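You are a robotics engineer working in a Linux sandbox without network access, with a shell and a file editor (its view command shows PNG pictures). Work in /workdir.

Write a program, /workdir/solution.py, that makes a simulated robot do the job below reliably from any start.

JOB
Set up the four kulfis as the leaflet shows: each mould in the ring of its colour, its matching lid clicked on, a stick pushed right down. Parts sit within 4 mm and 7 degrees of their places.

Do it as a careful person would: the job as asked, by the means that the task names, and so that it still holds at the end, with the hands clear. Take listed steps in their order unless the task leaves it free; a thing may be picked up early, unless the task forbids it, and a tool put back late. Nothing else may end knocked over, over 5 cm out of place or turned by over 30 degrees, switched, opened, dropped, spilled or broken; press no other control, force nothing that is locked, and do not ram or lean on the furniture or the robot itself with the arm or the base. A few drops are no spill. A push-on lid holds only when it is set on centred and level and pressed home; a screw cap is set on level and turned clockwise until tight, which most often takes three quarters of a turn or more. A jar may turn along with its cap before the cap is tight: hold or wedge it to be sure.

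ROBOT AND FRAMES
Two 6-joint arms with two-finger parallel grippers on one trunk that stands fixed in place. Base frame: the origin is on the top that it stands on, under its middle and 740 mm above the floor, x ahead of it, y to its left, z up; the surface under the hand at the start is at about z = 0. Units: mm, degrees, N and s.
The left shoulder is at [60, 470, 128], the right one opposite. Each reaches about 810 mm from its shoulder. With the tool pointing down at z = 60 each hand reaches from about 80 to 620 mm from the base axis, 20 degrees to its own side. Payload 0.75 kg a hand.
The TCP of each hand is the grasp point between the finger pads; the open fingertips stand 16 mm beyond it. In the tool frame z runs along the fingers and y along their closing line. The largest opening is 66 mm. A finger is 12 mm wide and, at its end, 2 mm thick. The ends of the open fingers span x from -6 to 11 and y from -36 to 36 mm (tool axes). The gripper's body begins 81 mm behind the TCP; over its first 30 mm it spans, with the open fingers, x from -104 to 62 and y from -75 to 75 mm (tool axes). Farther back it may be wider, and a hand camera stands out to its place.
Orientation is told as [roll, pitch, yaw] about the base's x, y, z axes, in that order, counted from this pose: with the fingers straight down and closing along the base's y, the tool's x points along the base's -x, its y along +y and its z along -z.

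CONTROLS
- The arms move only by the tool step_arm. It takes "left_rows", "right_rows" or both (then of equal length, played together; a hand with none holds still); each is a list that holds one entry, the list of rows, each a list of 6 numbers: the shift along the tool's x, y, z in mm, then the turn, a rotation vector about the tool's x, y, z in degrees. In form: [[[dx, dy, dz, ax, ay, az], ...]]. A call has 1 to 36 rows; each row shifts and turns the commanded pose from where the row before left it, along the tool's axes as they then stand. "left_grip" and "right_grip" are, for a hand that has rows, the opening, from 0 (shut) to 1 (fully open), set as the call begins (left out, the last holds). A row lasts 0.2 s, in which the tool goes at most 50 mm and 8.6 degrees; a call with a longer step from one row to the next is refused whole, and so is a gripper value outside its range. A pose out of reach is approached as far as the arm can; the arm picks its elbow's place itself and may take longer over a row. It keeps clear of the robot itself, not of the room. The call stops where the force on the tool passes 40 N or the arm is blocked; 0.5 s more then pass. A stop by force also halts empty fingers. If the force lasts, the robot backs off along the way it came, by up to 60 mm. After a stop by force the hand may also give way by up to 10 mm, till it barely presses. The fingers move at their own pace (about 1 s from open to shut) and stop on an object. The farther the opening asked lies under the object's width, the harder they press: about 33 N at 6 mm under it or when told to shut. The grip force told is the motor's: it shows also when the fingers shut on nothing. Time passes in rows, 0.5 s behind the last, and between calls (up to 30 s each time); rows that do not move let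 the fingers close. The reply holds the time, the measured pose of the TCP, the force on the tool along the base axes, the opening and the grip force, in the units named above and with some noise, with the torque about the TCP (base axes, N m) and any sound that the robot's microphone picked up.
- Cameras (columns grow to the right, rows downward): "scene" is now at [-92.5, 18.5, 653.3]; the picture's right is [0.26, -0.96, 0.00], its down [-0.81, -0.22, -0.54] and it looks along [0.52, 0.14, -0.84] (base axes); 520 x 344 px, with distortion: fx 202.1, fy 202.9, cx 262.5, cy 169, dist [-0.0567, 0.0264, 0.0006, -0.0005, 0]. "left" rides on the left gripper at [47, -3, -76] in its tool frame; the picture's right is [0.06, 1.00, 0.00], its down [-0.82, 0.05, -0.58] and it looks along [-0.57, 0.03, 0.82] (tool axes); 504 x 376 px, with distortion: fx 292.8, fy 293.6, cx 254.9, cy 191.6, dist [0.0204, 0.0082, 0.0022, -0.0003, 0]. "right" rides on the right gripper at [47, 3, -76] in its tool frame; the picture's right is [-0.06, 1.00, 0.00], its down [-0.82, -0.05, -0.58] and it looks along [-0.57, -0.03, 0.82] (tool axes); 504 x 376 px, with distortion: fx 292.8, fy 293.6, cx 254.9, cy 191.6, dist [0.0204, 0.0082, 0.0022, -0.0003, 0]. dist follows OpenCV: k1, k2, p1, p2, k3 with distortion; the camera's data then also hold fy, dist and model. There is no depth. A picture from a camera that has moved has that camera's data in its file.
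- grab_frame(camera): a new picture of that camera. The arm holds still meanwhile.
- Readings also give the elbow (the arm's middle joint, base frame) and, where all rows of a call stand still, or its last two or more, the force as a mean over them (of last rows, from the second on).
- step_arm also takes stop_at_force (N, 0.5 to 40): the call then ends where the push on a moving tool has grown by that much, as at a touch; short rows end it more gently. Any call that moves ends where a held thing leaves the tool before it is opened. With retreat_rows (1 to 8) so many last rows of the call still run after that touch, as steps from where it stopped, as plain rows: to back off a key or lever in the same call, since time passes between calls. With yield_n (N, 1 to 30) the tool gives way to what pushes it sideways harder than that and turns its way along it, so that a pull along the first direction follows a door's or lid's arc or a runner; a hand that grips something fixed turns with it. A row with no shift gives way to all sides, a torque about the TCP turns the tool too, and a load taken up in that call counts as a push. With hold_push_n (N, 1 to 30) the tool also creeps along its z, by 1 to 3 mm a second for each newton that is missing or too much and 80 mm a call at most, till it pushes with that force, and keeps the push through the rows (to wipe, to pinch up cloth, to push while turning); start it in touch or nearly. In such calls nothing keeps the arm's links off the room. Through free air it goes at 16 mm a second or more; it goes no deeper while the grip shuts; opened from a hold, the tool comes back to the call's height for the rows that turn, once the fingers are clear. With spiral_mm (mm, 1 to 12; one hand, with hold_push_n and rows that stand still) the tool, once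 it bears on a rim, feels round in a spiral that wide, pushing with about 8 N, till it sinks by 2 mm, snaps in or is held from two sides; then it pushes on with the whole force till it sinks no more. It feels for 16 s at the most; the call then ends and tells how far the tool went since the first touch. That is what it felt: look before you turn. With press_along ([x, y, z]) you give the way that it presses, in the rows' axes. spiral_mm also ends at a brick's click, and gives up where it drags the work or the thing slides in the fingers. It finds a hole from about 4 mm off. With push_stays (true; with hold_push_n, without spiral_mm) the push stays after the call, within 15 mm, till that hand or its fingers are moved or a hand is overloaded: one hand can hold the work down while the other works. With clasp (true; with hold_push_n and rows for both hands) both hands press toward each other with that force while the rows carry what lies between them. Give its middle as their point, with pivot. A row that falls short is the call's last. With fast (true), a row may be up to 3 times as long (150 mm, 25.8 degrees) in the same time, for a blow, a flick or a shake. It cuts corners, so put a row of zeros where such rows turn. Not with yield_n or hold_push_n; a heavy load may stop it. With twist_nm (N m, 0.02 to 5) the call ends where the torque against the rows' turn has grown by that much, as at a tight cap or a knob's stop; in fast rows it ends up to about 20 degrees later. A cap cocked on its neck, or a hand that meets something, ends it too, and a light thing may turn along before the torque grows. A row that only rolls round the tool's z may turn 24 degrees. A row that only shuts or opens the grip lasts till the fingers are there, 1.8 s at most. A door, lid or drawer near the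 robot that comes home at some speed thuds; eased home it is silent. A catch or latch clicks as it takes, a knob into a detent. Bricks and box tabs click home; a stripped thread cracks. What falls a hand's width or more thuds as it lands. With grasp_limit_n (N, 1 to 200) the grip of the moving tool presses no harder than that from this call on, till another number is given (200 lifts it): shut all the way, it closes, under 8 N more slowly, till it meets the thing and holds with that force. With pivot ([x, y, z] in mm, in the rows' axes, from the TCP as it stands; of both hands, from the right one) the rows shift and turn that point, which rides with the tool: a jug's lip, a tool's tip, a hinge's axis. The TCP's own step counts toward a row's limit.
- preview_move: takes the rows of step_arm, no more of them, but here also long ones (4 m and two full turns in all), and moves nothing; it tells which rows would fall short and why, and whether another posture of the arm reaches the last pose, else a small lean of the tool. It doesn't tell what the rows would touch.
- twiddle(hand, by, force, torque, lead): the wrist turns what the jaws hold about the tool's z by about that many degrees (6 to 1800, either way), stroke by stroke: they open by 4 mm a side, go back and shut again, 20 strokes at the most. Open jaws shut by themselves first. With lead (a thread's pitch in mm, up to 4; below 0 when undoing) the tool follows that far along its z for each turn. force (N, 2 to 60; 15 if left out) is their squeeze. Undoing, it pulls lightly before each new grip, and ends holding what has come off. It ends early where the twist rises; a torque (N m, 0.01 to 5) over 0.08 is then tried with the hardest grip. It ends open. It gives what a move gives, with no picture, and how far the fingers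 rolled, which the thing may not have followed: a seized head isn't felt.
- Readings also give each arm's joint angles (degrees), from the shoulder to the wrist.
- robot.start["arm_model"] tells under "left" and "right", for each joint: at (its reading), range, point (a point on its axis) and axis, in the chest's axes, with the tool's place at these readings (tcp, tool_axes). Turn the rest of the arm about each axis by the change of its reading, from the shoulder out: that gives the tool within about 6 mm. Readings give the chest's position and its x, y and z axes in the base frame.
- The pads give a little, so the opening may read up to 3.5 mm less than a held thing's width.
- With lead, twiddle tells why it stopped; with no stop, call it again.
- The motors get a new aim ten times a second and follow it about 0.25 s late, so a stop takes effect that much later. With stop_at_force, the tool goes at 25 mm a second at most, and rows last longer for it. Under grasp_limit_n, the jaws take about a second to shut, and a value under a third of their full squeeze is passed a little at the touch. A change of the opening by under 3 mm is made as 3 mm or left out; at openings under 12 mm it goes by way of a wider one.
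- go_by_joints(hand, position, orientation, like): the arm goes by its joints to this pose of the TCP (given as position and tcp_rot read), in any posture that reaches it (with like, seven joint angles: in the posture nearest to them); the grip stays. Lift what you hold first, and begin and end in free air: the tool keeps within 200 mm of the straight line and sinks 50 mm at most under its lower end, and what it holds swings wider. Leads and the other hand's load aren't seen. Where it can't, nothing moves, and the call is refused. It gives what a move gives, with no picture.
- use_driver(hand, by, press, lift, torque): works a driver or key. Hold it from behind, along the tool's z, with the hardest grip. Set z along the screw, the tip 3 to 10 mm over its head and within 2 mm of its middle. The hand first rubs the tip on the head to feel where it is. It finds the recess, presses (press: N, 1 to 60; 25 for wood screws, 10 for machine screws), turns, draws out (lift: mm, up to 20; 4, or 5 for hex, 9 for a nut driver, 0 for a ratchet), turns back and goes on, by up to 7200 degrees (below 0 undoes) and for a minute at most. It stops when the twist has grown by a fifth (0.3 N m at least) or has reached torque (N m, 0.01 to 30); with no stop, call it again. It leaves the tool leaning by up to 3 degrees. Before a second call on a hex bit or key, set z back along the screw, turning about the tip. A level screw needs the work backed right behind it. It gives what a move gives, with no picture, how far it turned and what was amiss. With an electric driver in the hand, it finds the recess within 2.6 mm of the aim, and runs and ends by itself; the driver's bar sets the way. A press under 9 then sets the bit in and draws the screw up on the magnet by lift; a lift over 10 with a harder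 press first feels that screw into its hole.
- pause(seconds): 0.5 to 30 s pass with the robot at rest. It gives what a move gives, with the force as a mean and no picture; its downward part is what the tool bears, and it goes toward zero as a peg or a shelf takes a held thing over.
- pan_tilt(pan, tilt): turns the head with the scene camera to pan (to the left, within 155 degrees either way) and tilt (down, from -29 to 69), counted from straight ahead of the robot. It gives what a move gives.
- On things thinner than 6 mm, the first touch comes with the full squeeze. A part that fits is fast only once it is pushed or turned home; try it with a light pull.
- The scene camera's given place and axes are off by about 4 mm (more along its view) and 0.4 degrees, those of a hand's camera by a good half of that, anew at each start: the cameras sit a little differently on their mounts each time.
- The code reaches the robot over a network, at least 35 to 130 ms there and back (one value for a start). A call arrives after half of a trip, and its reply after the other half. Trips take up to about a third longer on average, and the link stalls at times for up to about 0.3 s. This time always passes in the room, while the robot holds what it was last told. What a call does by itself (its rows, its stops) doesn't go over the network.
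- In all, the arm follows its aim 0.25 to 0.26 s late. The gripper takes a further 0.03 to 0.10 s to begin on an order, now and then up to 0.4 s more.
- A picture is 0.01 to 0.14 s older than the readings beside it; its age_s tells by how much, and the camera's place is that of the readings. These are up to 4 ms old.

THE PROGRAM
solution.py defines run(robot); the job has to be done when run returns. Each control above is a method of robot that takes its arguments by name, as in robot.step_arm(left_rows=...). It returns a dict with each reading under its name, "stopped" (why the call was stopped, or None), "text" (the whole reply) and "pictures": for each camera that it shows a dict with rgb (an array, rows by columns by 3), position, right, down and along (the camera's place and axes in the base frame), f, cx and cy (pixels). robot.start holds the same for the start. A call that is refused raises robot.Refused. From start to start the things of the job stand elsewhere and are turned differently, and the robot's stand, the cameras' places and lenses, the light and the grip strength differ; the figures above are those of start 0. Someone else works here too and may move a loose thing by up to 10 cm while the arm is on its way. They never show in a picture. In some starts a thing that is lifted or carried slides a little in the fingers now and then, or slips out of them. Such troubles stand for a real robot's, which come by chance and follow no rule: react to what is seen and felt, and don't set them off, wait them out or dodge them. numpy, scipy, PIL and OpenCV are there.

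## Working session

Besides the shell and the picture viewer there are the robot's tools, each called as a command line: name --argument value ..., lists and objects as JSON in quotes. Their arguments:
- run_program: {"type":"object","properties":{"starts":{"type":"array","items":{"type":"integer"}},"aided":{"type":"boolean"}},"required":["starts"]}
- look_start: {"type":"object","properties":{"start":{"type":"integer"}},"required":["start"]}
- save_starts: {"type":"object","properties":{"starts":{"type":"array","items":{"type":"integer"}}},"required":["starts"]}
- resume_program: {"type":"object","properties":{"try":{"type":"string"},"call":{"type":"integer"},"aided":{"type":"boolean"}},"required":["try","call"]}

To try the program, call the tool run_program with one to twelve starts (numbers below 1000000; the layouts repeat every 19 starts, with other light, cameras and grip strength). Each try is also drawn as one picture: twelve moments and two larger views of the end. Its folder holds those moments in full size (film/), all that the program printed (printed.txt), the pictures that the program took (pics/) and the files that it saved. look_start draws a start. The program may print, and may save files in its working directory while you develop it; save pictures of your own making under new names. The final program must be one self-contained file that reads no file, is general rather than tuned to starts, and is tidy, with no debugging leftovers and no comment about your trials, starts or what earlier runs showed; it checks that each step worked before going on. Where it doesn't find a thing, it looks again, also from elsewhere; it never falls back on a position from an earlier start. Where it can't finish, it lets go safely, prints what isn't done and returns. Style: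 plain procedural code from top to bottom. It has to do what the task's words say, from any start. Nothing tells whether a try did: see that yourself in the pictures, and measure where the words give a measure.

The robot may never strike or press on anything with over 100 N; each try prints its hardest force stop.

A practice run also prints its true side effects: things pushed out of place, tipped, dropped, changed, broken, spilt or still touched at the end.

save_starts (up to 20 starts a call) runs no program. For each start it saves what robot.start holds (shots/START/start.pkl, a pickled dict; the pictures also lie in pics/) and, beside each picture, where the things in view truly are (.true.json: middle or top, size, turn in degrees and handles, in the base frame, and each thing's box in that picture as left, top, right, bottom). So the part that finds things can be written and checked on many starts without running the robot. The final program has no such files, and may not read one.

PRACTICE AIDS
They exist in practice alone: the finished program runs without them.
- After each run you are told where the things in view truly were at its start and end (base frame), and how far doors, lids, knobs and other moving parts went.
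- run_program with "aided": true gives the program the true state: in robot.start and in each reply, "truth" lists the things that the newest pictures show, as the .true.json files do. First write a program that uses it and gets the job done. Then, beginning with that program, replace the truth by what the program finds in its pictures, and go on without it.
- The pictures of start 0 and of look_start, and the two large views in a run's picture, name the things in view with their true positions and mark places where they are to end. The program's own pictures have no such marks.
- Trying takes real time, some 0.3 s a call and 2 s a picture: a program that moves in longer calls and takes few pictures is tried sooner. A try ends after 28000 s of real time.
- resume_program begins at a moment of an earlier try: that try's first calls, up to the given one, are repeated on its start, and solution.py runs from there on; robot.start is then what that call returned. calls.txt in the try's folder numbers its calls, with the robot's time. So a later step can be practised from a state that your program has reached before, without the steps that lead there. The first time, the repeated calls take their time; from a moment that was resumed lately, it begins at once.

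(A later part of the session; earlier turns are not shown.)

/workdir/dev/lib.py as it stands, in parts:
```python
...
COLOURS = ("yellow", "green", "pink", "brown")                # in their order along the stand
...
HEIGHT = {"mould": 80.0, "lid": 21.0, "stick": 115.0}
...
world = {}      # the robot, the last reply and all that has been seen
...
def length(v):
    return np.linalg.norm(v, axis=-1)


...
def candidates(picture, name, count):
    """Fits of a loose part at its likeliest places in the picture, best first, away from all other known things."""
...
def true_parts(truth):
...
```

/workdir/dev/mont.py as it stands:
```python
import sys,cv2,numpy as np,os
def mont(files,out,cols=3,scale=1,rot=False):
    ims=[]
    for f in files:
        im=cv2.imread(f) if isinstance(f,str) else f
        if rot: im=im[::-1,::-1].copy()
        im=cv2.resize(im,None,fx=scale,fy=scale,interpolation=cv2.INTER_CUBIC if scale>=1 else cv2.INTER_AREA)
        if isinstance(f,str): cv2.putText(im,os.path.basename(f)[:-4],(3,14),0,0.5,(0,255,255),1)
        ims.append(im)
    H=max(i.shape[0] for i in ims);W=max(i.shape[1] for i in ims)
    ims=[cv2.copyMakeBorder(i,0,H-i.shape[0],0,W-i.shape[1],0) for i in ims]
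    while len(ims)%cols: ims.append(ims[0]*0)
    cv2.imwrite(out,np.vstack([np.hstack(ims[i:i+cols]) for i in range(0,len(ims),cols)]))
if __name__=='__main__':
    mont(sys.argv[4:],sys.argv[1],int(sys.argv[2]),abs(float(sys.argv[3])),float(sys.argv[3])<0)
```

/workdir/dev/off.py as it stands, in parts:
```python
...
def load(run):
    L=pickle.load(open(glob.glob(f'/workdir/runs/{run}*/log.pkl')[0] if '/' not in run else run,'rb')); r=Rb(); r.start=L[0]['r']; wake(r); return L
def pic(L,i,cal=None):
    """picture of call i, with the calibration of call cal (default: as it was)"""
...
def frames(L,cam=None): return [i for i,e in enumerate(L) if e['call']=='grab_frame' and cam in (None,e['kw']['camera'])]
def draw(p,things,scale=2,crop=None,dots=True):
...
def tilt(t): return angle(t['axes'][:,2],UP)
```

run_program --starts '[0,1,2,3,4,5,6,7,8,9,10,11]' --aided true

```text
start 0: the program ran to its end; ended at 97 s after 46 calls; force stops 0; side effects: none; picture: runs/009_start0/film.png
truly, at the start (base frame, mm): kulfi stand middle [381.0, 124.0, 25.0], turned 45.0 degrees; mango mould middle [264.0, 530.0, 19.0], turned 51.0 degrees; bamboo stick middle [490.0, -95.0, 67.0], turned -90.0 degrees; pistachio mould middle [362.0, 429.0, 49.0], turned 84.0 degrees; bamboo stick middle [490.0, -135.0, 67.0], turned -90.0 degrees; rose mould middle [261.0, 285.0, 19.0], turned -51.0 degrees; bamboo stick middle [490.0, -175.0, 67.0], turned -90.0 degrees; chocolate mould middle [449.0, 475.0, 49.0], turned 39.0 degrees; bamboo stick middle [490.0, -215.0, 67.0], turned -90.0 degrees; yellow mould lid middle [291.0, -261.0, 16.0], turned 31.0 degrees; green mould lid middle [447.0, -90.0, 20.0], turned -2.0 degrees; pink mould lid middle [330.0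, -72.0, 20.0], turned 69.0 degrees; brown mould lid middle [431.0, -193.0, 20.0], turned 161.0 degrees; stick board middle [395.0, -155.0, 17.0], turned -90.0 degrees; mould board middle [391.0, 406.0, 5.0], turned -91.0 degrees; kulfi leaflet middle [635.0, 186.0, 133.0], turned -91.0 degrees
truly, at the end (base frame, mm): kulfi stand middle [381.0, 124.0, 25.0], turned 45.0 degrees; mango mould middle [264.0, 530.0, 19.0], turned 51.0 degrees; bamboo stick middle [490.0, -95.0, 67.0], turned -90.0 degrees; pistachio mould middle [362.0, 429.0, 49.0], turned 84.0 degrees; bamboo stick middle [490.0, -135.0, 67.0], turned -90.0 degrees; rose mould middle [261.0, 285.0, 19.0], turned -51.0 degrees; bamboo stick middle [490.0, -175.0, 67.0], turned -90.0 degrees; chocolate mould middle [449.0, 475.0, 49.0], turned 39.0 degrees; bamboo stick middle [490.0, -215.0, 67.0], turned -90.0 degrees; yellow mould lid middle [291.0, -261.0, 16.0], turned 31.0 degrees; green mould lid middle [447.0, -90.0, 20.0], turned -2.0 degrees; pink mould lid middle [330.0, -72.0, 20.0], turned 69.0 degrees; brown mould lid middle [431.0, -193.0, 20.0], turned 161.0 degrees; yellow t-shirt middle [333.0, -491.0, 32.0], its own corners (two of the hem, then the upper outer ends) [[254.0, -495.0, 1.0], [326.0, -487.0, 1.0], [382.0, -589.0, 1.0], [278.0, -414.0, 1.0]], the middle of its top edge [417.0, -514.0, 5.0], 21% lying open; mould board middle [391.0, 406.0, 5.0], turned -91.0 degrees; blue napkin middle [342.0, 718.0, 25.0], its own corners [[300.0, 726.0, 1.0], [338.0, 828.0, 1.0], [292.0, 737.0, 49.0], [407.0, 594.0, 3.0]], 21% lying open

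start 1: the program ran to its end; ended at 101 s after 47 calls; force stops 0; side effects: none; picture: runs/009_start1/film.png
truly, at the start (base frame, mm): kulfi stand middle [381.0, 185.0, 25.0], turned 130.0 degrees; mango mould middle [394.0, 509.0, 49.0], turned -51.0 degrees; bamboo stick middle [490.0, -45.0, 67.0], turned -90.0 degrees; pistachio mould middle [465.0, 421.0, 49.0], turned -61.0 degrees; bamboo stick middle [490.0, -85.0, 67.0], turned -90.0 degrees; rose mould middle [314.0, 490.0, 49.0], turned 137.0 degrees; bamboo stick middle [490.0, -125.0, 67.0], turned -90.0 degrees; chocolate mould middle [477.0, 564.0, 49.0], turned -163.0 degrees; bamboo stick middle [490.0, -165.0, 67.0], turned -90.0 degrees; yellow mould lid middle [305.0, -195.0, 20.0], turned -69.0 degrees; green mould lid middle [413.0, -5.0, 19.0], turned -137.0 degrees; pink mould lid middle [316.0, -58.0, 20.0], turned -90.0 degrees; brown mould lid middle [404.0, -152.0, 20.0], turned -90.0 degrees; stick board middle [395.0, -105.0, 17.0], turned -90.0 degrees; kulfi leaflet middle [630.0, 180.0, 133.0], turned -90.0 degrees; mould board middle [393.0, 488.0, 5.0], turned -97.0 degrees
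truly, at the end (base frame, mm): kulfi stand middle [381.0, 185.0, 25.0], turned 130.0 degrees; mango mould middle [394.0, 509.0, 49.0], turned -51.0 degrees; bamboo stick middle [490.0, -45.0, 67.0], turned -90.0 degrees; pistachio mould middle [465.0, 421.0, 49.0], turned -61.0 degrees; bamboo stick middle [490.0, -85.0, 67.0], turned -90.0 degrees; rose mould middle [314.0, 490.0, 49.0], turned 137.0 degrees; bamboo stick middle [490.0, -125.0, 67.0], turned -90.0 degrees; chocolate mould middle [477.0, 564.0, 49.0], turned -163.0 degrees; bamboo stick middle [490.0, -165.0, 67.0], turned -90.0 degrees; yellow mould lid middle [305.0, -195.0, 20.0], turned -69.0 degrees; green mould lid middle [413.0, -5.0, 19.0], turned -137.0 degrees; pink mould lid middle [316.0, -58.0, 20.0], turned -90.0 degrees; brown mould lid middle [404.0, -152.0, 20.0], turned -90.0 degrees; yellow t-shirt middle [333.0, -441.0, 32.0], its own corners (two of the hem, then the upper outer ends) [[254.0, -445.0, 1.0], [326.0, -437.0, 1.0], [382.0, -539.0, 1.0], [278.0, -364.0, 1.0]], the middle of its top edge [417.0, -464.0, 5.0], 21% lying open; mould board middle [393.0, 488.0, 5.0], turned -97.0 degrees; blue napkin middle [341.0, 768.0, 25.0], its own corners [[300.0, 776.0, 1.0], [338.0, 878.0, 1.0], [292.0, 787.0, 49.0], [407.0, 644.0, 3.0]], 21% lying open

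start 2: the program ran to its end; ended at 100 s after 45 calls; force stops 0; side effects: none; picture: runs/009_start2/film.png
truly, at the start (base frame, mm): kulfi stand middle [311.0, 88.0, 25.0], turned -33.0 degrees; mango mould middle [273.0, 505.0, 20.0], turned -161.0 degrees; bamboo stick middle [440.0, -145.0, 67.0], turned -90.0 degrees; pistachio mould middle [348.0, 316.0, 49.0], turned -149.0 degrees; bamboo stick middle [440.0, -185.0, 67.0], turned -90.0 degrees; rose mould middle [263.0, 350.0, 49.0], turned 117.0 degrees; bamboo stick middle [440.0, -225.0, 67.0], turned -90.0 degrees; chocolate mould middle [364.0, 396.0, 49.0], turned -172.0 degrees; bamboo stick middle [440.0, -265.0, 67.0], turned -90.0 degrees; yellow mould lid middle [266.0, -252.0, 20.0], turned -90.0 degrees; green mould lid middle [337.0, -143.0, 20.0], turned -178.0 degrees; pink mould lid middle [266.0, -158.0, 20.0], turned -90.0 degrees; brown mould lid middle [381.0, -308.0, 18.0], turned 30.0 degrees; stick board middle [345.0, -205.0, 17.0], turned -90.0 degrees; kulfi leaflet middle [591.0, 63.0, 133.0], turned -91.0 degrees; mould board middle [332.0, 375.0, 5.0], turned -86.0 degrees
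truly, at the end (base frame, mm): kulfi stand middle [311.0, 88.0, 25.0], turned -33.0 degrees; mango mould middle [273.0, 505.0, 20.0], turned -161.0 degrees; bamboo stick middle [440.0, -145.0, 67.0], turned -90.0 degrees; pistachio mould middle [348.0, 316.0, 49.0], turned -149.0 degrees; bamboo stick middle [440.0, -185.0, 67.0], turned -90.0 degrees; rose mould middle [263.0, 350.0, 49.0], turned 117.0 degrees; bamboo stick middle [440.0, -225.0, 67.0], turned -90.0 degrees; chocolate mould middle [364.0, 396.0, 49.0], turned -172.0 degrees; bamboo stick middle [440.0, -265.0, 67.0], turned -90.0 degrees; yellow mould lid middle [266.0, -252.0, 20.0], turned -90.0 degrees; green mould lid middle [337.0, -143.0, 20.0], turned -178.0 degrees; pink mould lid middle [266.0, -158.0, 20.0], turned -90.0 degrees; brown mould lid middle [381.0, -308.0, 18.0], turned 30.0 degrees; yellow t-shirt middle [283.0, -541.0, 32.0], its own corners (two of the hem, then the upper outer ends) [[204.0, -545.0, 1.0], [276.0, -537.0, 1.0], [332.0, -639.0, 1.0], [228.0, -464.0, 1.0]], the middle of its top edge [367.0, -564.0, 5.0], 21% lying open; mould board middle [332.0, 375.0, 5.0], turned -86.0 degrees; blue napkin middle [292.0, 668.0, 25.0], its own corners [[250.0, 676.0, 1.0], [288.0, 778.0, 1.0], [242.0, 687.0, 49.0], [357.0, 544.0, 3.0]], 21% lying open

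start 3: the program ran to its end; ended at 100 s after 46 calls; force stops 0; side effects: none; picture: runs/009_start3/film.png
truly, at the start (base frame, mm): kulfi stand middle [304.0, 139.0, 25.0], turned 3.0 degrees; mango mould middle [344.0, 327.0, 49.0], turned 17.0 degrees; bamboo stick middle [440.0, -145.0, 67.0], turned -90.0 degrees; pistachio mould middle [409.0, 285.0, 49.0], turned 4.0 degrees; bamboo stick middle [440.0, -185.0, 67.0], turned -90.0 degrees; rose mould middle [215.0, 305.0, 19.0], turned 93.0 degrees; bamboo stick middle [440.0, -225.0, 67.0], turned -90.0 degrees; chocolate mould middle [364.0, 491.0, 19.0], turned 12.0 degrees; bamboo stick middle [440.0, -265.0, 67.0], turned -90.0 degrees; yellow mould lid middle [266.0, -252.0, 20.0], turned -90.0 degrees; green mould lid middle [354.0, -158.0, 20.0], turned -90.0 degrees; pink mould lid middle [269.0, -112.0, 20.0], turned 32.0 degrees; brown mould lid middle [338.0, -266.0, 20.0], turned -166.0 degrees; stick board middle [345.0, -205.0, 17.0], turned -90.0 degrees; kulfi leaflet middle [590.0, 92.0, 133.0], turned -89.0 degrees; mould board middle [359.0, 355.0, 5.0], turned -94.0 degrees
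truly, at the end (base frame, mm): kulfi stand middle [304.0, 139.0, 25.0], turned 3.0 degrees; mango mould middle [344.0, 327.0, 49.0], turned 17.0 degrees; bamboo stick middle [440.0, -145.0, 67.0], turned -90.0 degrees; pistachio mould middle [409.0, 285.0, 49.0], turned 4.0 degrees; bamboo stick middle [440.0, -185.0, 67.0], turned -90.0 degrees; rose mould middle [215.0, 305.0, 19.0], turned 93.0 degrees; bamboo stick middle [440.0, -225.0, 67.0], turned -90.0 degrees; chocolate mould middle [364.0, 491.0, 19.0], turned 12.0 degrees; bamboo stick middle [440.0, -265.0, 67.0], turned -90.0 degrees; yellow mould lid middle [266.0, -252.0, 20.0], turned -90.0 degrees; green mould lid middle [354.0, -158.0, 20.0], turned -90.0 degrees; pink mould lid middle [269.0, -112.0, 20.0], turned 32.0 degrees; brown mould lid middle [338.0, -266.0, 20.0], turned -166.0 degrees; yellow t-shirt middle [283.0, -541.0, 32.0], its own corners (two of the hem, then the upper outer ends) [[204.0, -545.0, 1.0], [276.0, -537.0, 1.0], [332.0, -639.0, 1.0], [228.0, -464.0, 1.0]], the middle of its top edge [367.0, -564.0, 5.0], 21% lying open; mould board middle [359.0, 355.0, 5.0], turned -94.0 degrees; blue napkin middle [291.0, 668.0, 25.0], its own corners [[250.0, 676.0, 1.0], [288.0, 778.0, 1.0], [242.0, 687.0, 49.0], [357.0, 544.0, 3.0]], 21% lying open

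start 4: the program ran to its end; ended at 99 s after 45 calls; force stops 0; side effects: none; picture: runs/009_start4/film.png
truly, at the start (base frame, mm): kulfi stand middle [310.0, 95.0, 25.0], turned 111.0 degrees; mango mould middle [217.0, 487.0, 40.0], turned 58.0 degrees; bamboo stick middle [440.0, -145.0, 67.0], turned -90.0 degrees; pistachio mould middle [418.0, 364.0, 49.0], turned 151.0 degrees; bamboo stick middle [440.0, -185.0, 67.0], turned -90.0 degrees; rose mould middle [301.0, 385.0, 49.0], turned 138.0 degrees; bamboo stick middle [440.0, -225.0, 67.0], turned -90.0 degrees; chocolate mould middle [352.0, 466.0, 49.0], turned 14.0 degrees; bamboo stick middle [440.0, -265.0, 67.0], turned -90.0 degrees; yellow mould lid middle [248.0, -271.0, 20.0], turned -4.0 degrees; green mould lid middle [379.0, -136.0, 20.0], turned -132.0 degrees; pink mould lid middle [266.0, -158.0, 20.0], turned -90.0 degrees; brown mould lid middle [384.0, -260.0, 20.0], turned -95.0 degrees; stick board middle [345.0, -205.0, 17.0], turned -90.0 degrees; kulfi leaflet middle [583.0, 26.0, 133.0], turned -90.0 degrees; mould board middle [334.0, 378.0, 5.0], turned -90.0 degrees
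truly, at the end (base frame, mm): kulfi stand middle [310.0, 95.0, 25.0], turned 111.0 degrees; mango mould middle [217.0, 487.0, 40.0], turned 58.0 degrees; bamboo stick middle [440.0, -145.0, 67.0], turned -90.0 degrees; pistachio mould middle [418.0, 364.0, 49.0], turned 151.0 degrees; bamboo stick middle [440.0, -185.0, 67.0], turned -90.0 degrees; rose mould middle [301.0, 385.0, 49.0], turned 138.0 degrees; bamboo stick middle [440.0, -225.0, 67.0], turned -90.0 degrees; chocolate mould middle [352.0, 466.0, 49.0], turned 14.0 degrees; bamboo stick middle [440.0, -265.0, 67.0], turned -90.0 degrees; yellow mould lid middle [248.0, -271.0, 20.0], turned -4.0 degrees; green mould lid middle [379.0, -136.0, 20.0], turned -132.0 degrees; pink mould lid middle [266.0, -158.0, 20.0], turned -90.0 degrees; brown mould lid middle [384.0, -260.0, 20.0], turned -95.0 degrees; yellow t-shirt middle [283.0, -541.0, 32.0], its own corners (two of the hem, then the upper outer ends) [[204.0, -545.0, 1.0], [276.0, -537.0, 1.0], [332.0, -639.0, 1.0], [228.0, -464.0, 1.0]], the middle of its top edge [367.0, -564.0, 5.0], 21% lying open; mould board middle [334.0, 378.0, 5.0], turned -90.0 degrees; blue napkin middle [291.0, 668.0, 25.0], its own corners [[250.0, 676.0, 1.0], [288.0, 778.0, 1.0], [242.0, 687.0, 49.0], [357.0, 544.0, 3.0]], 21% lying open

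start 5: the program ran to its end; ended at 102 s after 46 calls; force stops 0; side effects: none; picture: runs/009_start5/film.png
truly, at the start (base frame, mm): kulfi stand middle [361.0, 14.0, 25.0], turned 144.0 degrees; mango mould middle [295.0, 328.0, 49.0], turned 17.0 degrees; bamboo stick middle [490.0, -195.0, 67.0], turned -90.0 degrees; pistachio mould middle [473.0, 318.0, 49.0], turned 46.0 degrees; bamboo stick middle [490.0, -235.0, 67.0], turned -90.0 degrees; rose mould middle [254.0, 249.0, 19.0], turned 113.0 degrees; bamboo stick middle [490.0, -275.0, 67.0], turned -90.0 degrees; chocolate mould middle [425.0, 399.0, 49.0], turned -145.0 degrees; bamboo stick middle [490.0, -315.0, 67.0], turned -90.0 degrees; yellow mould lid middle [288.0, -355.0, 16.0], turned 75.0 degrees; green mould lid middle [392.0, -198.0, 20.0], turned 2.0 degrees; pink mould lid middle [316.0, -208.0, 20.0], turned -90.0 degrees; brown mould lid middle [435.0, -306.0, 20.0], turned -90.0 degrees; kulfi leaflet middle [632.0, 93.0, 133.0], turned -91.0 degrees; stick board middle [395.0, -255.0, 17.0], turned -90.0 degrees; mould board middle [392.0, 315.0, 5.0], turned -88.0 degrees
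truly, at the end (base frame, mm): kulfi stand middle [361.0, 14.0, 25.0], turned 144.0 degrees; mango mould middle [295.0, 328.0, 49.0], turned 17.0 degrees; bamboo stick middle [490.0, -195.0, 67.0], turned -90.0 degrees; pistachio mould middle [473.0, 318.0, 49.0], turned 46.0 degrees; bamboo stick middle [490.0, -235.0, 67.0], turned -90.0 degrees; rose mould middle [254.0, 249.0, 19.0], turned 113.0 degrees; bamboo stick middle [490.0, -275.0, 67.0], turned -90.0 degrees; chocolate mould middle [425.0, 399.0, 49.0], turned -145.0 degrees; bamboo stick middle [490.0, -315.0, 67.0], turned -90.0 degrees; yellow mould lid middle [288.0, -355.0, 16.0], turned 75.0 degrees; green mould lid middle [392.0, -198.0, 20.0], turned 2.0 degrees; pink mould lid middle [316.0, -208.0, 20.0], turned -90.0 degrees; brown mould lid middle [435.0, -306.0, 20.0], turned -90.0 degrees; yellow t-shirt middle [333.0, -591.0, 32.0], its own corners (two of the hem, then the upper outer ends) [[254.0, -595.0, 1.0], [326.0, -587.0, 1.0], [382.0, -689.0, 1.0], [279.0, -514.0, 1.0]], the middle of its top edge [417.0, -614.0, 5.0], 21% lying open; blue napkin middle [341.0, 618.0, 25.0], its own corners [[300.0, 626.0, 1.0], [338.0, 728.0, 1.0], [292.0, 637.0, 49.0], [407.0, 494.0, 3.0]], 21% lying open; mould board middle [392.0, 315.0, 5.0], turned -88.0 degrees

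start 6: the program ran to its end; ended at 104 s after 47 calls; force stops 0; side effects: none; picture: runs/009_start6/film.png
truly, at the start (base frame, mm): kulfi stand middle [363.0, -14.0, 25.0], turned 115.0 degrees; mango mould middle [343.0, 360.0, 49.0], turned -89.0 degrees; bamboo stick middle [490.0, -245.0, 67.0], turned -90.0 degrees; pistachio mould middle [425.0, 219.0, 49.0], turned -80.0 degrees; bamboo stick middle [490.0, -285.0, 67.0], turned -90.0 degrees; rose mould middle [330.0, 195.0, 49.0], turned -116.0 degrees; bamboo stick middle [490.0, -325.0, 67.0], turned -90.0 degrees; chocolate mould middle [453.0, 358.0, 49.0], turned 110.0 degrees; bamboo stick middle [490.0, -365.0, 67.0], turned -90.0 degrees; yellow mould lid middle [322.0, -410.0, 17.0], turned -16.0 degrees; green mould lid middle [414.0, -242.0, 20.0], turned -77.0 degrees; pink mould lid middle [316.0, -258.0, 20.0], turned -90.0 degrees; brown mould lid middle [438.0, -384.0, 20.0], turned 1.0 degrees; stick board middle [395.0, -305.0, 17.0], turned -90.0 degrees; kulfi leaflet middle [633.0, 25.0, 133.0], turned -92.0 degrees; mould board middle [397.0, 271.0, 5.0], turned -94.0 degrees
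truly, at the end (base frame, mm): kulfi stand middle [363.0, -14.0, 25.0], turned 115.0 degrees; mango mould middle [343.0, 360.0, 49.0], turned -89.0 degrees; bamboo stick middle [490.0, -245.0, 67.0], turned -90.0 degrees; pistachio mould middle [425.0, 219.0, 49.0], turned -80.0 degrees; bamboo stick middle [490.0, -285.0, 67.0], turned -90.0 degrees; rose mould middle [330.0, 195.0, 49.0], turned -116.0 degrees; bamboo stick middle [490.0, -325.0, 67.0], turned -90.0 degrees; chocolate mould middle [453.0, 358.0, 49.0], turned 110.0 degrees; bamboo stick middle [490.0, -365.0, 67.0], turned -90.0 degrees; yellow mould lid middle [322.0, -410.0, 17.0], turned -16.0 degrees; green mould lid middle [414.0, -242.0, 20.0], turned -77.0 degrees; pink mould lid middle [316.0, -258.0, 20.0], turned -90.0 degrees; brown mould lid middle [438.0, -384.0, 20.0], turned 1.0 degrees; blue napkin middle [341.0, 568.0, 25.0], its own corners [[300.0, 576.0, 1.0], [338.0, 678.0, 1.0], [292.0, 587.0, 49.0], [407.0, 444.0, 3.0]], 21% lying open; yellow t-shirt middle [333.0, -641.0, 32.0], its own corners (two of the hem, then the upper outer ends) [[254.0, -645.0, 1.0], [326.0, -637.0, 1.0], [382.0, -739.0, 1.0], [279.0, -564.0, 1.0]], the middle of its top edge [417.0, -664.0, 5.0], 21% lying open; stick board middle [395.0, -305.0, 17.0], turned -90.0 degrees

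start 7: the program ran to its end; ended at 101 s after 45 calls; force stops 0; side effects: none; picture: runs/009_start7/film.png
truly, at the start (base frame, mm): kulfi stand middle [308.0, -4.0, 25.0], turned 163.0 degrees; mango mould middle [288.0, 412.0, 49.0], turned 79.0 degrees; bamboo stick middle [440.0, -145.0, 67.0], turned -90.0 degrees; pistachio mould middle [335.0, 269.0, 49.0], turned 81.0 degrees; bamboo stick middle [440.0, -185.0, 67.0], turned -90.0 degrees; rose mould middle [269.0, 330.0, 49.0], turned 92.0 degrees; bamboo stick middle [440.0, -225.0, 67.0], turned -90.0 degrees; chocolate mould middle [426.0, 397.0, 49.0], turned -67.0 degrees; bamboo stick middle [440.0, -265.0, 67.0], turned -90.0 degrees; yellow mould lid middle [266.0, -252.0, 20.0], turned -90.0 degrees; green mould lid middle [391.0, -144.0, 20.0], turned -78.0 degrees; pink mould lid middle [266.0, -158.0, 20.0], turned -90.0 degrees; brown mould lid middle [354.0, -252.0, 20.0], turned -90.0 degrees; stick board middle [345.0, -205.0, 17.0], turned -90.0 degrees; kulfi leaflet middle [589.0, 100.0, 133.0], turned -92.0 degrees; mould board middle [351.0, 357.0, 5.0], turned -88.0 degrees
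truly, at the end (base frame, mm): kulfi stand middle [308.0, -4.0, 25.0], turned 163.0 degrees; mango mould middle [288.0, 412.0, 49.0], turned 79.0 degrees; bamboo stick middle [440.0, -145.0, 67.0], turned -90.0 degrees; pistachio mould middle [335.0, 269.0, 49.0], turned 81.0 degrees; bamboo stick middle [440.0, -185.0, 67.0], turned -90.0 degrees; rose mould middle [269.0, 330.0, 49.0], turned 92.0 degrees; bamboo stick middle [440.0, -225.0, 67.0], turned -90.0 degrees; chocolate mould middle [426.0, 397.0, 49.0], turned -67.0 degrees; bamboo stick middle [440.0, -265.0, 67.0], turned -90.0 degrees; yellow mould lid middle [266.0, -252.0, 20.0], turned -90.0 degrees; green mould lid middle [391.0, -144.0, 20.0], turned -78.0 degrees; pink mould lid middle [266.0, -158.0, 20.0], turned -90.0 degrees; brown mould lid middle [354.0, -252.0, 20.0], turned -90.0 degrees; yellow t-shirt middle [283.0, -541.0, 32.0], its own corners (two of the hem, then the upper outer ends) [[204.0, -545.0, 1.0], [276.0, -537.0, 1.0], [332.0, -639.0, 1.0], [228.0, -464.0, 1.0]], the middle of its top edge [367.0, -564.0, 5.0], 21% lying open; mould board middle [351.0, 357.0, 5.0], turned -88.0 degrees; blue napkin middle [291.0, 668.0, 25.0], its own corners [[250.0, 676.0, 1.0], [288.0, 778.0, 1.0], [242.0, 687.0, 49.0], [357.0, 544.0, 3.0]], 21% lying open

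start 8: the program ran to its end; ended at 104 s after 46 calls; force stops 0; side effects: none; picture: runs/009_start8/film.png
truly, at the start (base frame, mm): kulfi stand middle [354.0, 173.0, 25.0], turned -60.0 degrees; mango mould middle [316.0, 537.0, 49.0], turned 48.0 degrees; bamboo stick middle [440.0, -45.0, 67.0], turned -90.0 degrees; pistachio mould middle [462.0, 343.0, 19.0], turned 179.0 degrees; bamboo stick middle [440.0, -85.0, 67.0], turned -90.0 degrees; rose mould middle [341.0, 400.0, 49.0], turned 35.0 degrees; bamboo stick middle [440.0, -125.0, 67.0], turned -90.0 degrees; chocolate mould middle [411.0, 480.0, 49.0], turned -120.0 degrees; bamboo stick middle [440.0, -165.0, 67.0], turned -90.0 degrees; yellow mould lid middle [243.0, -202.0, 17.0], turned -57.0 degrees; green mould lid middle [354.0, -58.0, 20.0], turned -90.0 degrees; pink mould lid middle [274.0, -53.0, 20.0], turned -5.0 degrees; brown mould lid middle [380.0, -206.0, 18.0], turned -147.0 degrees; stick board middle [345.0, -105.0, 17.0], turned -90.0 degrees; kulfi leaflet middle [582.0, 151.0, 133.0], turned -89.0 degrees; mould board middle [344.0, 465.0, 5.0], turned -83.0 degrees
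truly, at the end (base frame, mm): kulfi stand middle [354.0, 173.0, 25.0], turned -60.0 degrees; mango mould middle [316.0, 537.0, 49.0], turned 48.0 degrees; bamboo stick middle [440.0, -45.0, 67.0], turned -90.0 degrees; pistachio mould middle [462.0, 343.0, 19.0], turned 179.0 degrees; bamboo stick middle [440.0, -85.0, 67.0], turned -90.0 degrees; rose mould middle [341.0, 400.0, 49.0], turned 35.0 degrees; bamboo stick middle [440.0, -125.0, 67.0], turned -90.0 degrees; chocolate mould middle [411.0, 480.0, 49.0], turned -120.0 degrees; bamboo stick middle [440.0, -165.0, 67.0], turned -90.0 degrees; yellow mould lid middle [243.0, -202.0, 17.0], turned -57.0 degrees; green mould lid middle [354.0, -58.0, 20.0], turned -90.0 degrees; pink mould lid middle [274.0, -53.0, 20.0], turned -5.0 degrees; brown mould lid middle [380.0, -206.0, 18.0], turned -147.0 degrees; yellow t-shirt middle [283.0, -441.0, 32.0], its own corners (two of the hem, then the upper outer ends) [[204.0, -445.0, 1.0], [276.0, -437.0, 1.0], [332.0, -539.0, 1.0], [228.0, -364.0, 1.0]], the middle of its top edge [367.0, -464.0, 5.0], 21% lying open; mould board middle [344.0, 465.0, 5.0], turned -83.0 degrees; blue napkin middle [291.0, 768.0, 25.0], its own corners [[250.0, 776.0, 1.0], [288.0, 878.0, 1.0], [242.0, 787.0, 49.0], [357.0, 644.0, 3.0]], 21% lying open

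start 9: the program ran to its end; ended at 105 s after 46 calls; force stops 0; side effects: none; picture: runs/009_start9/film.png
truly, at the start (base frame, mm): kulfi stand middle [357.0, 50.0, 25.0], turned 42.0 degrees; mango mould middle [338.0, 354.0, 49.0], turned 76.0 degrees; bamboo stick middle [490.0, -195.0, 67.0], turned -90.0 degrees; pistachio mould middle [453.0, 297.0, 49.0], turned 163.0 degrees; bamboo stick middle [490.0, -235.0, 67.0], turned -90.0 degrees; rose mould middle [345.0, 268.0, 49.0], turned 89.0 degrees; bamboo stick middle [490.0, -275.0, 67.0], turned -90.0 degrees; chocolate mould middle [398.0, 419.0, 49.0], turned -178.0 degrees; bamboo stick middle [490.0, -315.0, 67.0], turned -90.0 degrees; yellow mould lid middle [316.0, -302.0, 20.0], turned -90.0 degrees; green mould lid middle [432.0, -191.0, 20.0], turned 34.0 degrees; pink mould lid middle [327.0, -165.0, 20.0], turned 11.0 degrees; brown mould lid middle [420.0, -323.0, 20.0], turned 178.0 degrees; stick board middle [395.0, -255.0, 17.0], turned -90.0 degrees; mould board middle [368.0, 336.0, 5.0], turned -78.0 degrees; kulfi leaflet middle [643.0, 13.0, 133.0], turned -90.0 degrees
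truly, at the end (base frame, mm): kulfi stand middle [357.0, 50.0, 25.0], turned 42.0 degrees; mango mould middle [338.0, 354.0, 49.0], turned 76.0 degrees; bamboo stick middle [490.0, -195.0, 67.0], turned -90.0 degrees; pistachio mould middle [453.0, 297.0, 49.0], turned 163.0 degrees; bamboo stick middle [490.0, -235.0, 67.0], turned -90.0 degrees; rose mould middle [345.0, 268.0, 49.0], turned 89.0 degrees; bamboo stick middle [490.0, -275.0, 67.0], turned -90.0 degrees; chocolate mould middle [398.0, 419.0, 49.0], turned -178.0 degrees; bamboo stick middle [490.0, -315.0, 67.0], turned -90.0 degrees; yellow mould lid middle [316.0, -302.0, 20.0], turned -90.0 degrees; green mould lid middle [432.0, -191.0, 20.0], turned 34.0 degrees; pink mould lid middle [327.0, -165.0, 20.0], turned 11.0 degrees; brown mould lid middle [420.0, -323.0, 20.0], turned 178.0 degrees; yellow t-shirt middle [333.0, -591.0, 32.0], its own corners (two of the hem, then the upper outer ends) [[254.0, -595.0, 1.0], [326.0, -587.0, 1.0], [382.0, -689.0, 1.0], [278.0, -514.0, 1.0]], the middle of its top edge [417.0, -614.0, 5.0], 21% lying open; blue napkin middle [342.0, 618.0, 25.0], its own corners [[300.0, 626.0, 1.0], [338.0, 728.0, 1.0], [292.0, 637.0, 49.0], [407.0, 494.0, 3.0]], 21% lying open; mould board middle [368.0, 336.0, 5.0], turned -78.0 degrees

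start 10: the program ran to its end; ended at 112 s after 50 calls; force stops 0; side effects: none; picture: runs/009_start10/film.png
truly, at the start (base frame, mm): kulfi stand middle [316.0, 138.0, 25.0], turned -22.0 degrees; mango mould middle [276.0, 455.0, 49.0], turned 83.0 degrees; bamboo stick middle [440.0, -145.0, 67.0], turned -90.0 degrees; pistachio mould middle [390.0, 318.0, 49.0], turned -90.0 degrees; bamboo stick middle [440.0, -185.0, 67.0], turned -90.0 degrees; rose mould middle [309.0, 314.0, 49.0], turned 37.0 degrees; bamboo stick middle [440.0, -225.0, 67.0], turned -90.0 degrees; chocolate mould middle [372.0, 435.0, 49.0], turned -169.0 degrees; bamboo stick middle [440.0, -265.0, 67.0], turned -90.0 degrees; yellow mould lid middle [266.0, -252.0, 20.0], turned -90.0 degrees; green mould lid middle [354.0, -158.0, 20.0], turned -90.0 degrees; pink mould lid middle [279.0, -137.0, 20.0], turned -72.0 degrees; brown mould lid middle [354.0, -252.0, 20.0], turned -90.0 degrees; stick board middle [345.0, -205.0, 17.0], turned -90.0 degrees; kulfi leaflet middle [588.0, 88.0, 133.0], turned -90.0 degrees; mould board middle [340.0, 365.0, 5.0], turned -90.0 degrees
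truly, at the end (base frame, mm): kulfi stand middle [316.0, 138.0, 25.0], turned -22.0 degrees; mango mould middle [276.0, 455.0, 49.0], turned 83.0 degrees; bamboo stick middle [440.0, -145.0, 67.0], turned -90.0 degrees; pistachio mould middle [390.0, 318.0, 49.0], turned -90.0 degrees; bamboo stick middle [440.0, -185.0, 67.0], turned -90.0 degrees; rose mould middle [309.0, 314.0, 49.0], turned 37.0 degrees; bamboo stick middle [440.0, -225.0, 67.0], turned -90.0 degrees; chocolate mould middle [372.0, 435.0, 49.0], turned -169.0 degrees; bamboo stick middle [440.0, -265.0, 67.0], turned -90.0 degrees; yellow mould lid middle [266.0, -252.0, 20.0], turned -90.0 degrees; green mould lid middle [354.0, -158.0, 20.0], turned -90.0 degrees; pink mould lid middle [279.0, -137.0, 20.0], turned -72.0 degrees; brown mould lid middle [354.0, -252.0, 20.0], turned -90.0 degrees; yellow t-shirt middle [283.0, -541.0, 32.0], its own corners (two of the hem, then the upper outer ends) [[204.0, -545.0, 1.0], [276.0, -537.0, 1.0], [332.0, -639.0, 1.0], [228.0, -464.0, 1.0]], the middle of its top edge [367.0, -564.0, 5.0], 21% lying open; mould board middle [340.0, 365.0, 5.0], turned -90.0 degrees; blue napkin middle [292.0, 668.0, 25.0], its own corners [[250.0, 676.0, 1.0], [288.0, 778.0, 1.0], [242.0, 687.0, 49.0], [357.0, 544.0, 3.0]], 21% lying open

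start 11: the program ran to its end; ended at 107 s after 46 calls; force stops 0; side effects: none; picture: runs/009_start11/film.png
truly, at the start (base frame, mm): kulfi stand middle [335.0, 165.0, 25.0], turned 147.0 degrees; mango mould middle [336.0, 457.0, 49.0], turned -86.0 degrees; bamboo stick middle [490.0, -95.0, 67.0], turned -90.0 degrees; pistachio mould middle [362.0, 359.0, 49.0], turned 63.0 degrees; bamboo stick middle [490.0, -135.0, 67.0], turned -90.0 degrees; rose mould middle [253.0, 378.0, 19.0], turned -90.0 degrees; bamboo stick middle [490.0, -175.0, 67.0], turned -90.0 degrees; chocolate mould middle [457.0, 501.0, 49.0], turned 24.0 degrees; bamboo stick middle [490.0, -215.0, 67.0], turned -90.0 degrees; yellow mould lid middle [308.0, -210.0, 20.0], turned -68.0 degrees; green mould lid middle [404.0, -108.0, 20.0], turned -90.0 degrees; pink mould lid middle [316.0, -108.0, 20.0], turned -90.0 degrees; brown mould lid middle [429.0, -259.0, 17.0], turned 58.0 degrees; stick board middle [395.0, -155.0, 17.0], turned -90.0 degrees; kulfi leaflet middle [631.0, 210.0, 133.0], turned -92.0 degrees; mould board middle [390.0, 414.0, 5.0], turned -86.0 degrees
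truly, at the end (base frame, mm): kulfi stand middle [335.0, 165.0, 25.0], turned 147.0 degrees; mango mould middle [336.0, 457.0, 49.0], turned -86.0 degrees; bamboo stick middle [490.0, -95.0, 67.0], turned -90.0 degrees; pistachio mould middle [362.0, 359.0, 49.0], turned 63.0 degrees; bamboo stick middle [490.0, -135.0, 67.0], turned -90.0 degrees; rose mould middle [253.0, 378.0, 19.0], turned -90.0 degrees; bamboo stick middle [490.0, -175.0, 67.0], turned -90.0 degrees; chocolate mould middle [457.0, 501.0, 49.0], turned 24.0 degrees; bamboo stick middle [490.0, -215.0, 67.0], turned -90.0 degrees; yellow mould lid middle [308.0, -210.0, 20.0], turned -68.0 degrees; green mould lid middle [404.0, -108.0, 20.0], turned -90.0 degrees; pink mould lid middle [316.0, -108.0, 20.0], turned -90.0 degrees; brown mould lid middle [429.0, -259.0, 17.0], turned 58.0 degrees; yellow t-shirt middle [333.0, -491.0, 32.0], its own corners (two of the hem, then the upper outer ends) [[254.0, -495.0, 1.0], [326.0, -487.0, 1.0], [382.0, -589.0, 1.0], [278.0, -414.0, 1.0]], the middle of its top edge [417.0, -514.0, 5.0], 21% lying open; mould board middle [390.0, 414.0, 5.0], turned -86.0 degrees; blue napkin middle [342.0, 718.0, 25.0], its own corners [[300.0, 726.0, 1.0], [338.0, 828.0, 1.0], [292.0, 737.0, 49.0], [407.0, 594.0, 3.0]], 21% lying open
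```

```bash
cd /workdir && cat > /tmp/o.py <<'E'
from off import *
import time
def truth_all(L):
    T={}
    for e in L:
        for t in e['r'].get('truth',[]): T[t['name']+str(np.round(t['centre'][1]/8) if 'bamboo' in t['name'] else '')]=t
    return T
if __name__=='__main__':
  ims=[]
  for n in sys.argv[1:]:
    L=load(f'009_start{n}/'[:-1]+'/'*0) if 0 else load(f'/workdir/runs/009_start{n}/log.pkl'); T=truth_all(L); P=true_parts(T.values())
    fr=frames(L)[-4:]; out=[]; t=time.time()
    for i in fr:
        p=pic(L,i); off=np.r_[world['stand']['foot'][:2]-T['kulfi stand']['centre'][:2],0]
        names=[('mould',c) for c in COLOURS] if p['camera']=='left' else [('lid',c) for c in COLOURS]+[('stick',0)]
        row=[]
        for name in names:
            C=candidates(p,name,4 if name[0]!='stick' else 7)
            good=[];bad=[]
            for c in C:
                mid=c['foot']+c['axes'][:,2]*HEIGHT[name[0]]/2-off
                d=min(length(mid-np.array(v['t']['centre'])) for k,v in P.items() if k==name or k[0]==name[0]=='stick')
                (good if d<12 else bad).append('%.0f/%d/%.0f'%(c['support']*100,c['seen'],c['score']*100))
            row.append(name[1][0].upper() if name[0]!='stick' else 'S'); row[-1]+=' '+','.join(good[:4 if name[0]=='stick' else 1])+(' x'+bad[0] if bad and int(bad[0].split('/')[0])>35 else '')
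        print(n,i,' | '.join(row))
    print(' t %.0f'%(time.time()-t))
E
(./py /tmp/o.py 0 1 2 3 4 5 > /tmp/a.txt &  ./py /tmp/o.py 6 7 8 9 10 11 > /tmp/b.txt; wait); cat /tmp/a.txt /tmp/b.txt
```

```text
0 38 Y  | G 76/92/70 | P  | B 82/163/50
0 40 Y  | G  x42/70/72 | P 88/127/100 x39/89/81 | B 
0 43 Y 81/127/100 x37/96/67 | G  | P 92/71/96 | B 85/111/100 | S 100/56/90,92/62/89 x94/62/88
0 45 Y  | G 88/135/100 | P 91/132/100 | B 91/132/100 | S 95/62/94,90/62/89 x96/56/85
 t 4
1 39 Y 71/163/91 | G 86/124/88 | P 77/157/92 | B 81/163/73
1 41 Y  | G 86/136/81 | P 85/86/100 | B 
1 44 Y 91/135/100 | G  | P 100/57/82 | B  x40/114/44 | S 90/62/84,85/62/89 x91/56/84
1 46 Y 90/66/92 | G 68/137/99 | P 91/122/100 | B 90/132/100 x39/137/63 | S 95/22/86,94/62/91,82/62/89 x100/21/92
 t 7
2 37 Y  x49/159/88 | G 73/110/92 | P 81/96/83 | B  x51/159/16
2 39 Y  | G 74/159/86 | P 78/147/84 x37/167/58 | B 
2 42 Y 89/132/100 | G 93/35/69 | P 89/135/100 x39/112/45 | B 74/132/100 | S 97/62/90,92/62/85,90/62/87 x93/56/88
2 44 Y  x37/136/43 | G 84/132/100 | P 82/88/100 | B  | S 89/63/90,80/30/73 x96/57/89
 t 5
3 38 Y 72/126/93 x36/100/59 | G  x45/44/10 | P  | B 82/165/69
3 40 Y 73/159/86 | G 66/161/82 x37/186/79 | P  | B 56/59/73 x67/24/67
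3 43 Y 89/122/57 | G  | P 90/88/95 | B 90/132/100 x45/122/51 | S 88/50/93,87/62/89,73/62/91 x95/56/94
3 45 Y  x39/136/38 | G 90/132/100 | P 89/132/100 x45/136/40 | B  | S 97/31/90,90/63/90 x98/57/83
 t 4
4 37 Y 76/45/48 | G  | P 78/140/91 x36/132/68 | B 77/161/90
4 39 Y  | G 84/162/93 | P 72/131/91 | B  x37/22/64
4 42 Y 89/91/99 | G  x47/103/49 | P 90/135/100 | B 90/135/100 | S 90/62/90,89/62/90,87/62/90 x93/56/87
4 44 Y  x40/136/40 | G 90/132/100 x42/137/37 | P 90/89/100 | B 92/105/100 | S 94/52/85,94/63/98,89/63/92 x100/57/93
 t 4
5 38 Y 81/121/87 | G  | P  | B 
5 40 Y 82/154/73 | G 81/163/91 x39/184/79 | P  x49/90/87 | B 80/125/89
5 43 Y 85/96/100 x36/98/79 | G 87/86/95 | P 84/113/100 | B 80/135/93 x45/137/62 | S 98/62/95,95/62/90,94/62/84 x96/56/96
5 45 Y  | G 88/132/100 x45/137/78 | P 83/91/100 | B 91/122/99 | S  x100/37/81
 t 3
6 39 Y 87/120/93 x39/92/56 | G  | P  | B 
6 41 Y 81/158/83 | G 84/163/87 x37/165/52 | P 76/138/91 x40/19/71 | B 80/163/79
6 44 Y 93/132/100 x59/24/31 | G 86/135/95 | P 88/130/100 | B 83/135/94 x48/135/72 | S 100/62/89,97/62/98,97/62/96,92/62/87 x100/56/94
6 46 Y  | G 93/132/100 x70/85/56 | P  | B  | S 94/47/84,87/53/70 x100/39/74
 t 4
7 37 Y 73/146/86 | G  | P 79/81/85 | B 
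7 39 Y 62/137/97 | G 75/159/86 x39/37/79 | P 80/150/84 x51/134/62 | B 80/158/83
7 42 Y 90/133/100 | G  | P 90/135/100 | B 86/124/100 x75/36/52 | S 95/62/89,89/62/88 x98/56/94
7 44 Y  x37/137/38 | G 89/132/100 x37/137/38 | P 86/80/97 x36/137/45 | B 87/70/91 | S 79/62/91 x100/26/88
 t 5
8 38 Y 73/158/86 | G  | P 79/77/42 | B 78/163/73
8 40 Y  | G 64/163/69 x50/167/94 | P  | B 
8 43 Y 92/100/59 | G 95/26/44 | P  | B 69/57/73 x49/67/62 | S 92/62/90 x93/56/88
8 45 Y  x40/136/38 | G 89/134/100 x45/115/57 | P 91/135/100 | B 84/131/100 x37/137/69 | S 81/63/90 x95/57/94
 t 5
9 38 Y 72/132/93 | G  | P  | B 
9 40 Y 73/159/86 | G 80/163/83 | P 74/160/86 x47/149/68 | B  x40/85/87
9 43 Y 91/132/100 x36/97/79 | G 81/114/85 | P 93/103/99 | B 87/134/100 x42/135/65 | S 97/62/97,87/62/94 x89/56/90
9 45 Y  | G 87/135/100 x45/110/74 | P 92/130/100 | B 84/66/76 | S 97/62/87 x96/50/83
 t 4
10 42 Y 77/154/91 | G  | P 68/114/90 | B 73/109/80
10 44 Y  | G 77/161/86 | P 75/157/86 x37/167/59 | B  x42/48/66
10 47 Y 93/117/100 | G 93/33/61 | P 91/135/100 | B 89/132/100 x48/109/62 | S 94/62/92,90/62/90,79/56/84 x95/56/85
10 49 Y  x41/137/41 | G 91/132/100 x38/136/48 | P 89/112/100 x45/136/40 | B 86/61/69 | S 97/36/90 x98/57/90
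 t 4
11 38 Y 75/140/92 | G 77/85/28 | P  | B 83/165/85
11 40 Y  | G 78/160/87 x36/155/68 | P  x39/107/93 | B 
11 43 Y 91/135/100 x37/99/64 | G  | P 88/135/84 | B 69/135/95 | S 100/62/90,95/62/89,92/62/79,89/62/85 x100/56/85
11 45 Y 86/35/52 | G 88/135/100 | P 89/132/100 | B 84/132/100 | S 92/62/95,89/62/89 x98/56/88
 t 6
```

```bash
cd /workdir && cat > /tmp/o2.py <<'E'
from off import *
ims=[]
for n,i,names in ((0,38,[('mould','yellow')]),(3,40,[('mould','pink')]),(5,40,[('mould','pink')]),(8,40,[('mould','green')]),(11,40,[('mould','pink')]),(2,37,[('mould','yellow')]),(0,43,[('stick',0)]),(7,44,[('stick',0)])):
    L=load(f'/workdir/runs/009_start{n}/log.pkl'); p=pic(L,i); C=candidates(p,names[0],5)
    if names[0][0]=='stick':
        for c in C: print(n,c['foot'],tilt(c),c['support'],c['seen'])
    else: C=C[:1]
    ims.append(draw(p,C,1))
cv2.imwrite('v/o2.png',np.vstack([np.hstack(ims[:4]),np.hstack(ims[4:])]))
E
./py /tmp/o2.py
```

```text
0 [ 490.22 -214.87    0.02] 0.4265634311844936 1.0 56
0 [ 479.52 -144.68    9.34] 0.45414484843264785 0.9354838709677419 62
0 [ 497.6  -128.13   -0.25] 0.4182948077678575 0.9285714285714286 56
0 [ 497.33 -169.47   -0.07] 0.1470704511030592 0.9285714285714286 56
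0 [ 480.83 -182.81    9.07] 0.20888409778200492 0.9193548387096774 62
7 [ 454.04 -179.07   -0.05] 0.0994612255843967 1.0 26
7 [ 449.48 -264.11    0.12] 0.009388145648449479 0.9473684210526315 57
7 [ 440.52 -144.79    8.9 ] 0.059716329337928836 0.7903225806451613 62
7 [ 479.36 -119.06   11.62] 89.53607880850241 0.6547619047619048 84
7 [ 461.18 -263.69   10.87] 88.77927179658846 0.5882352941176471 85
```

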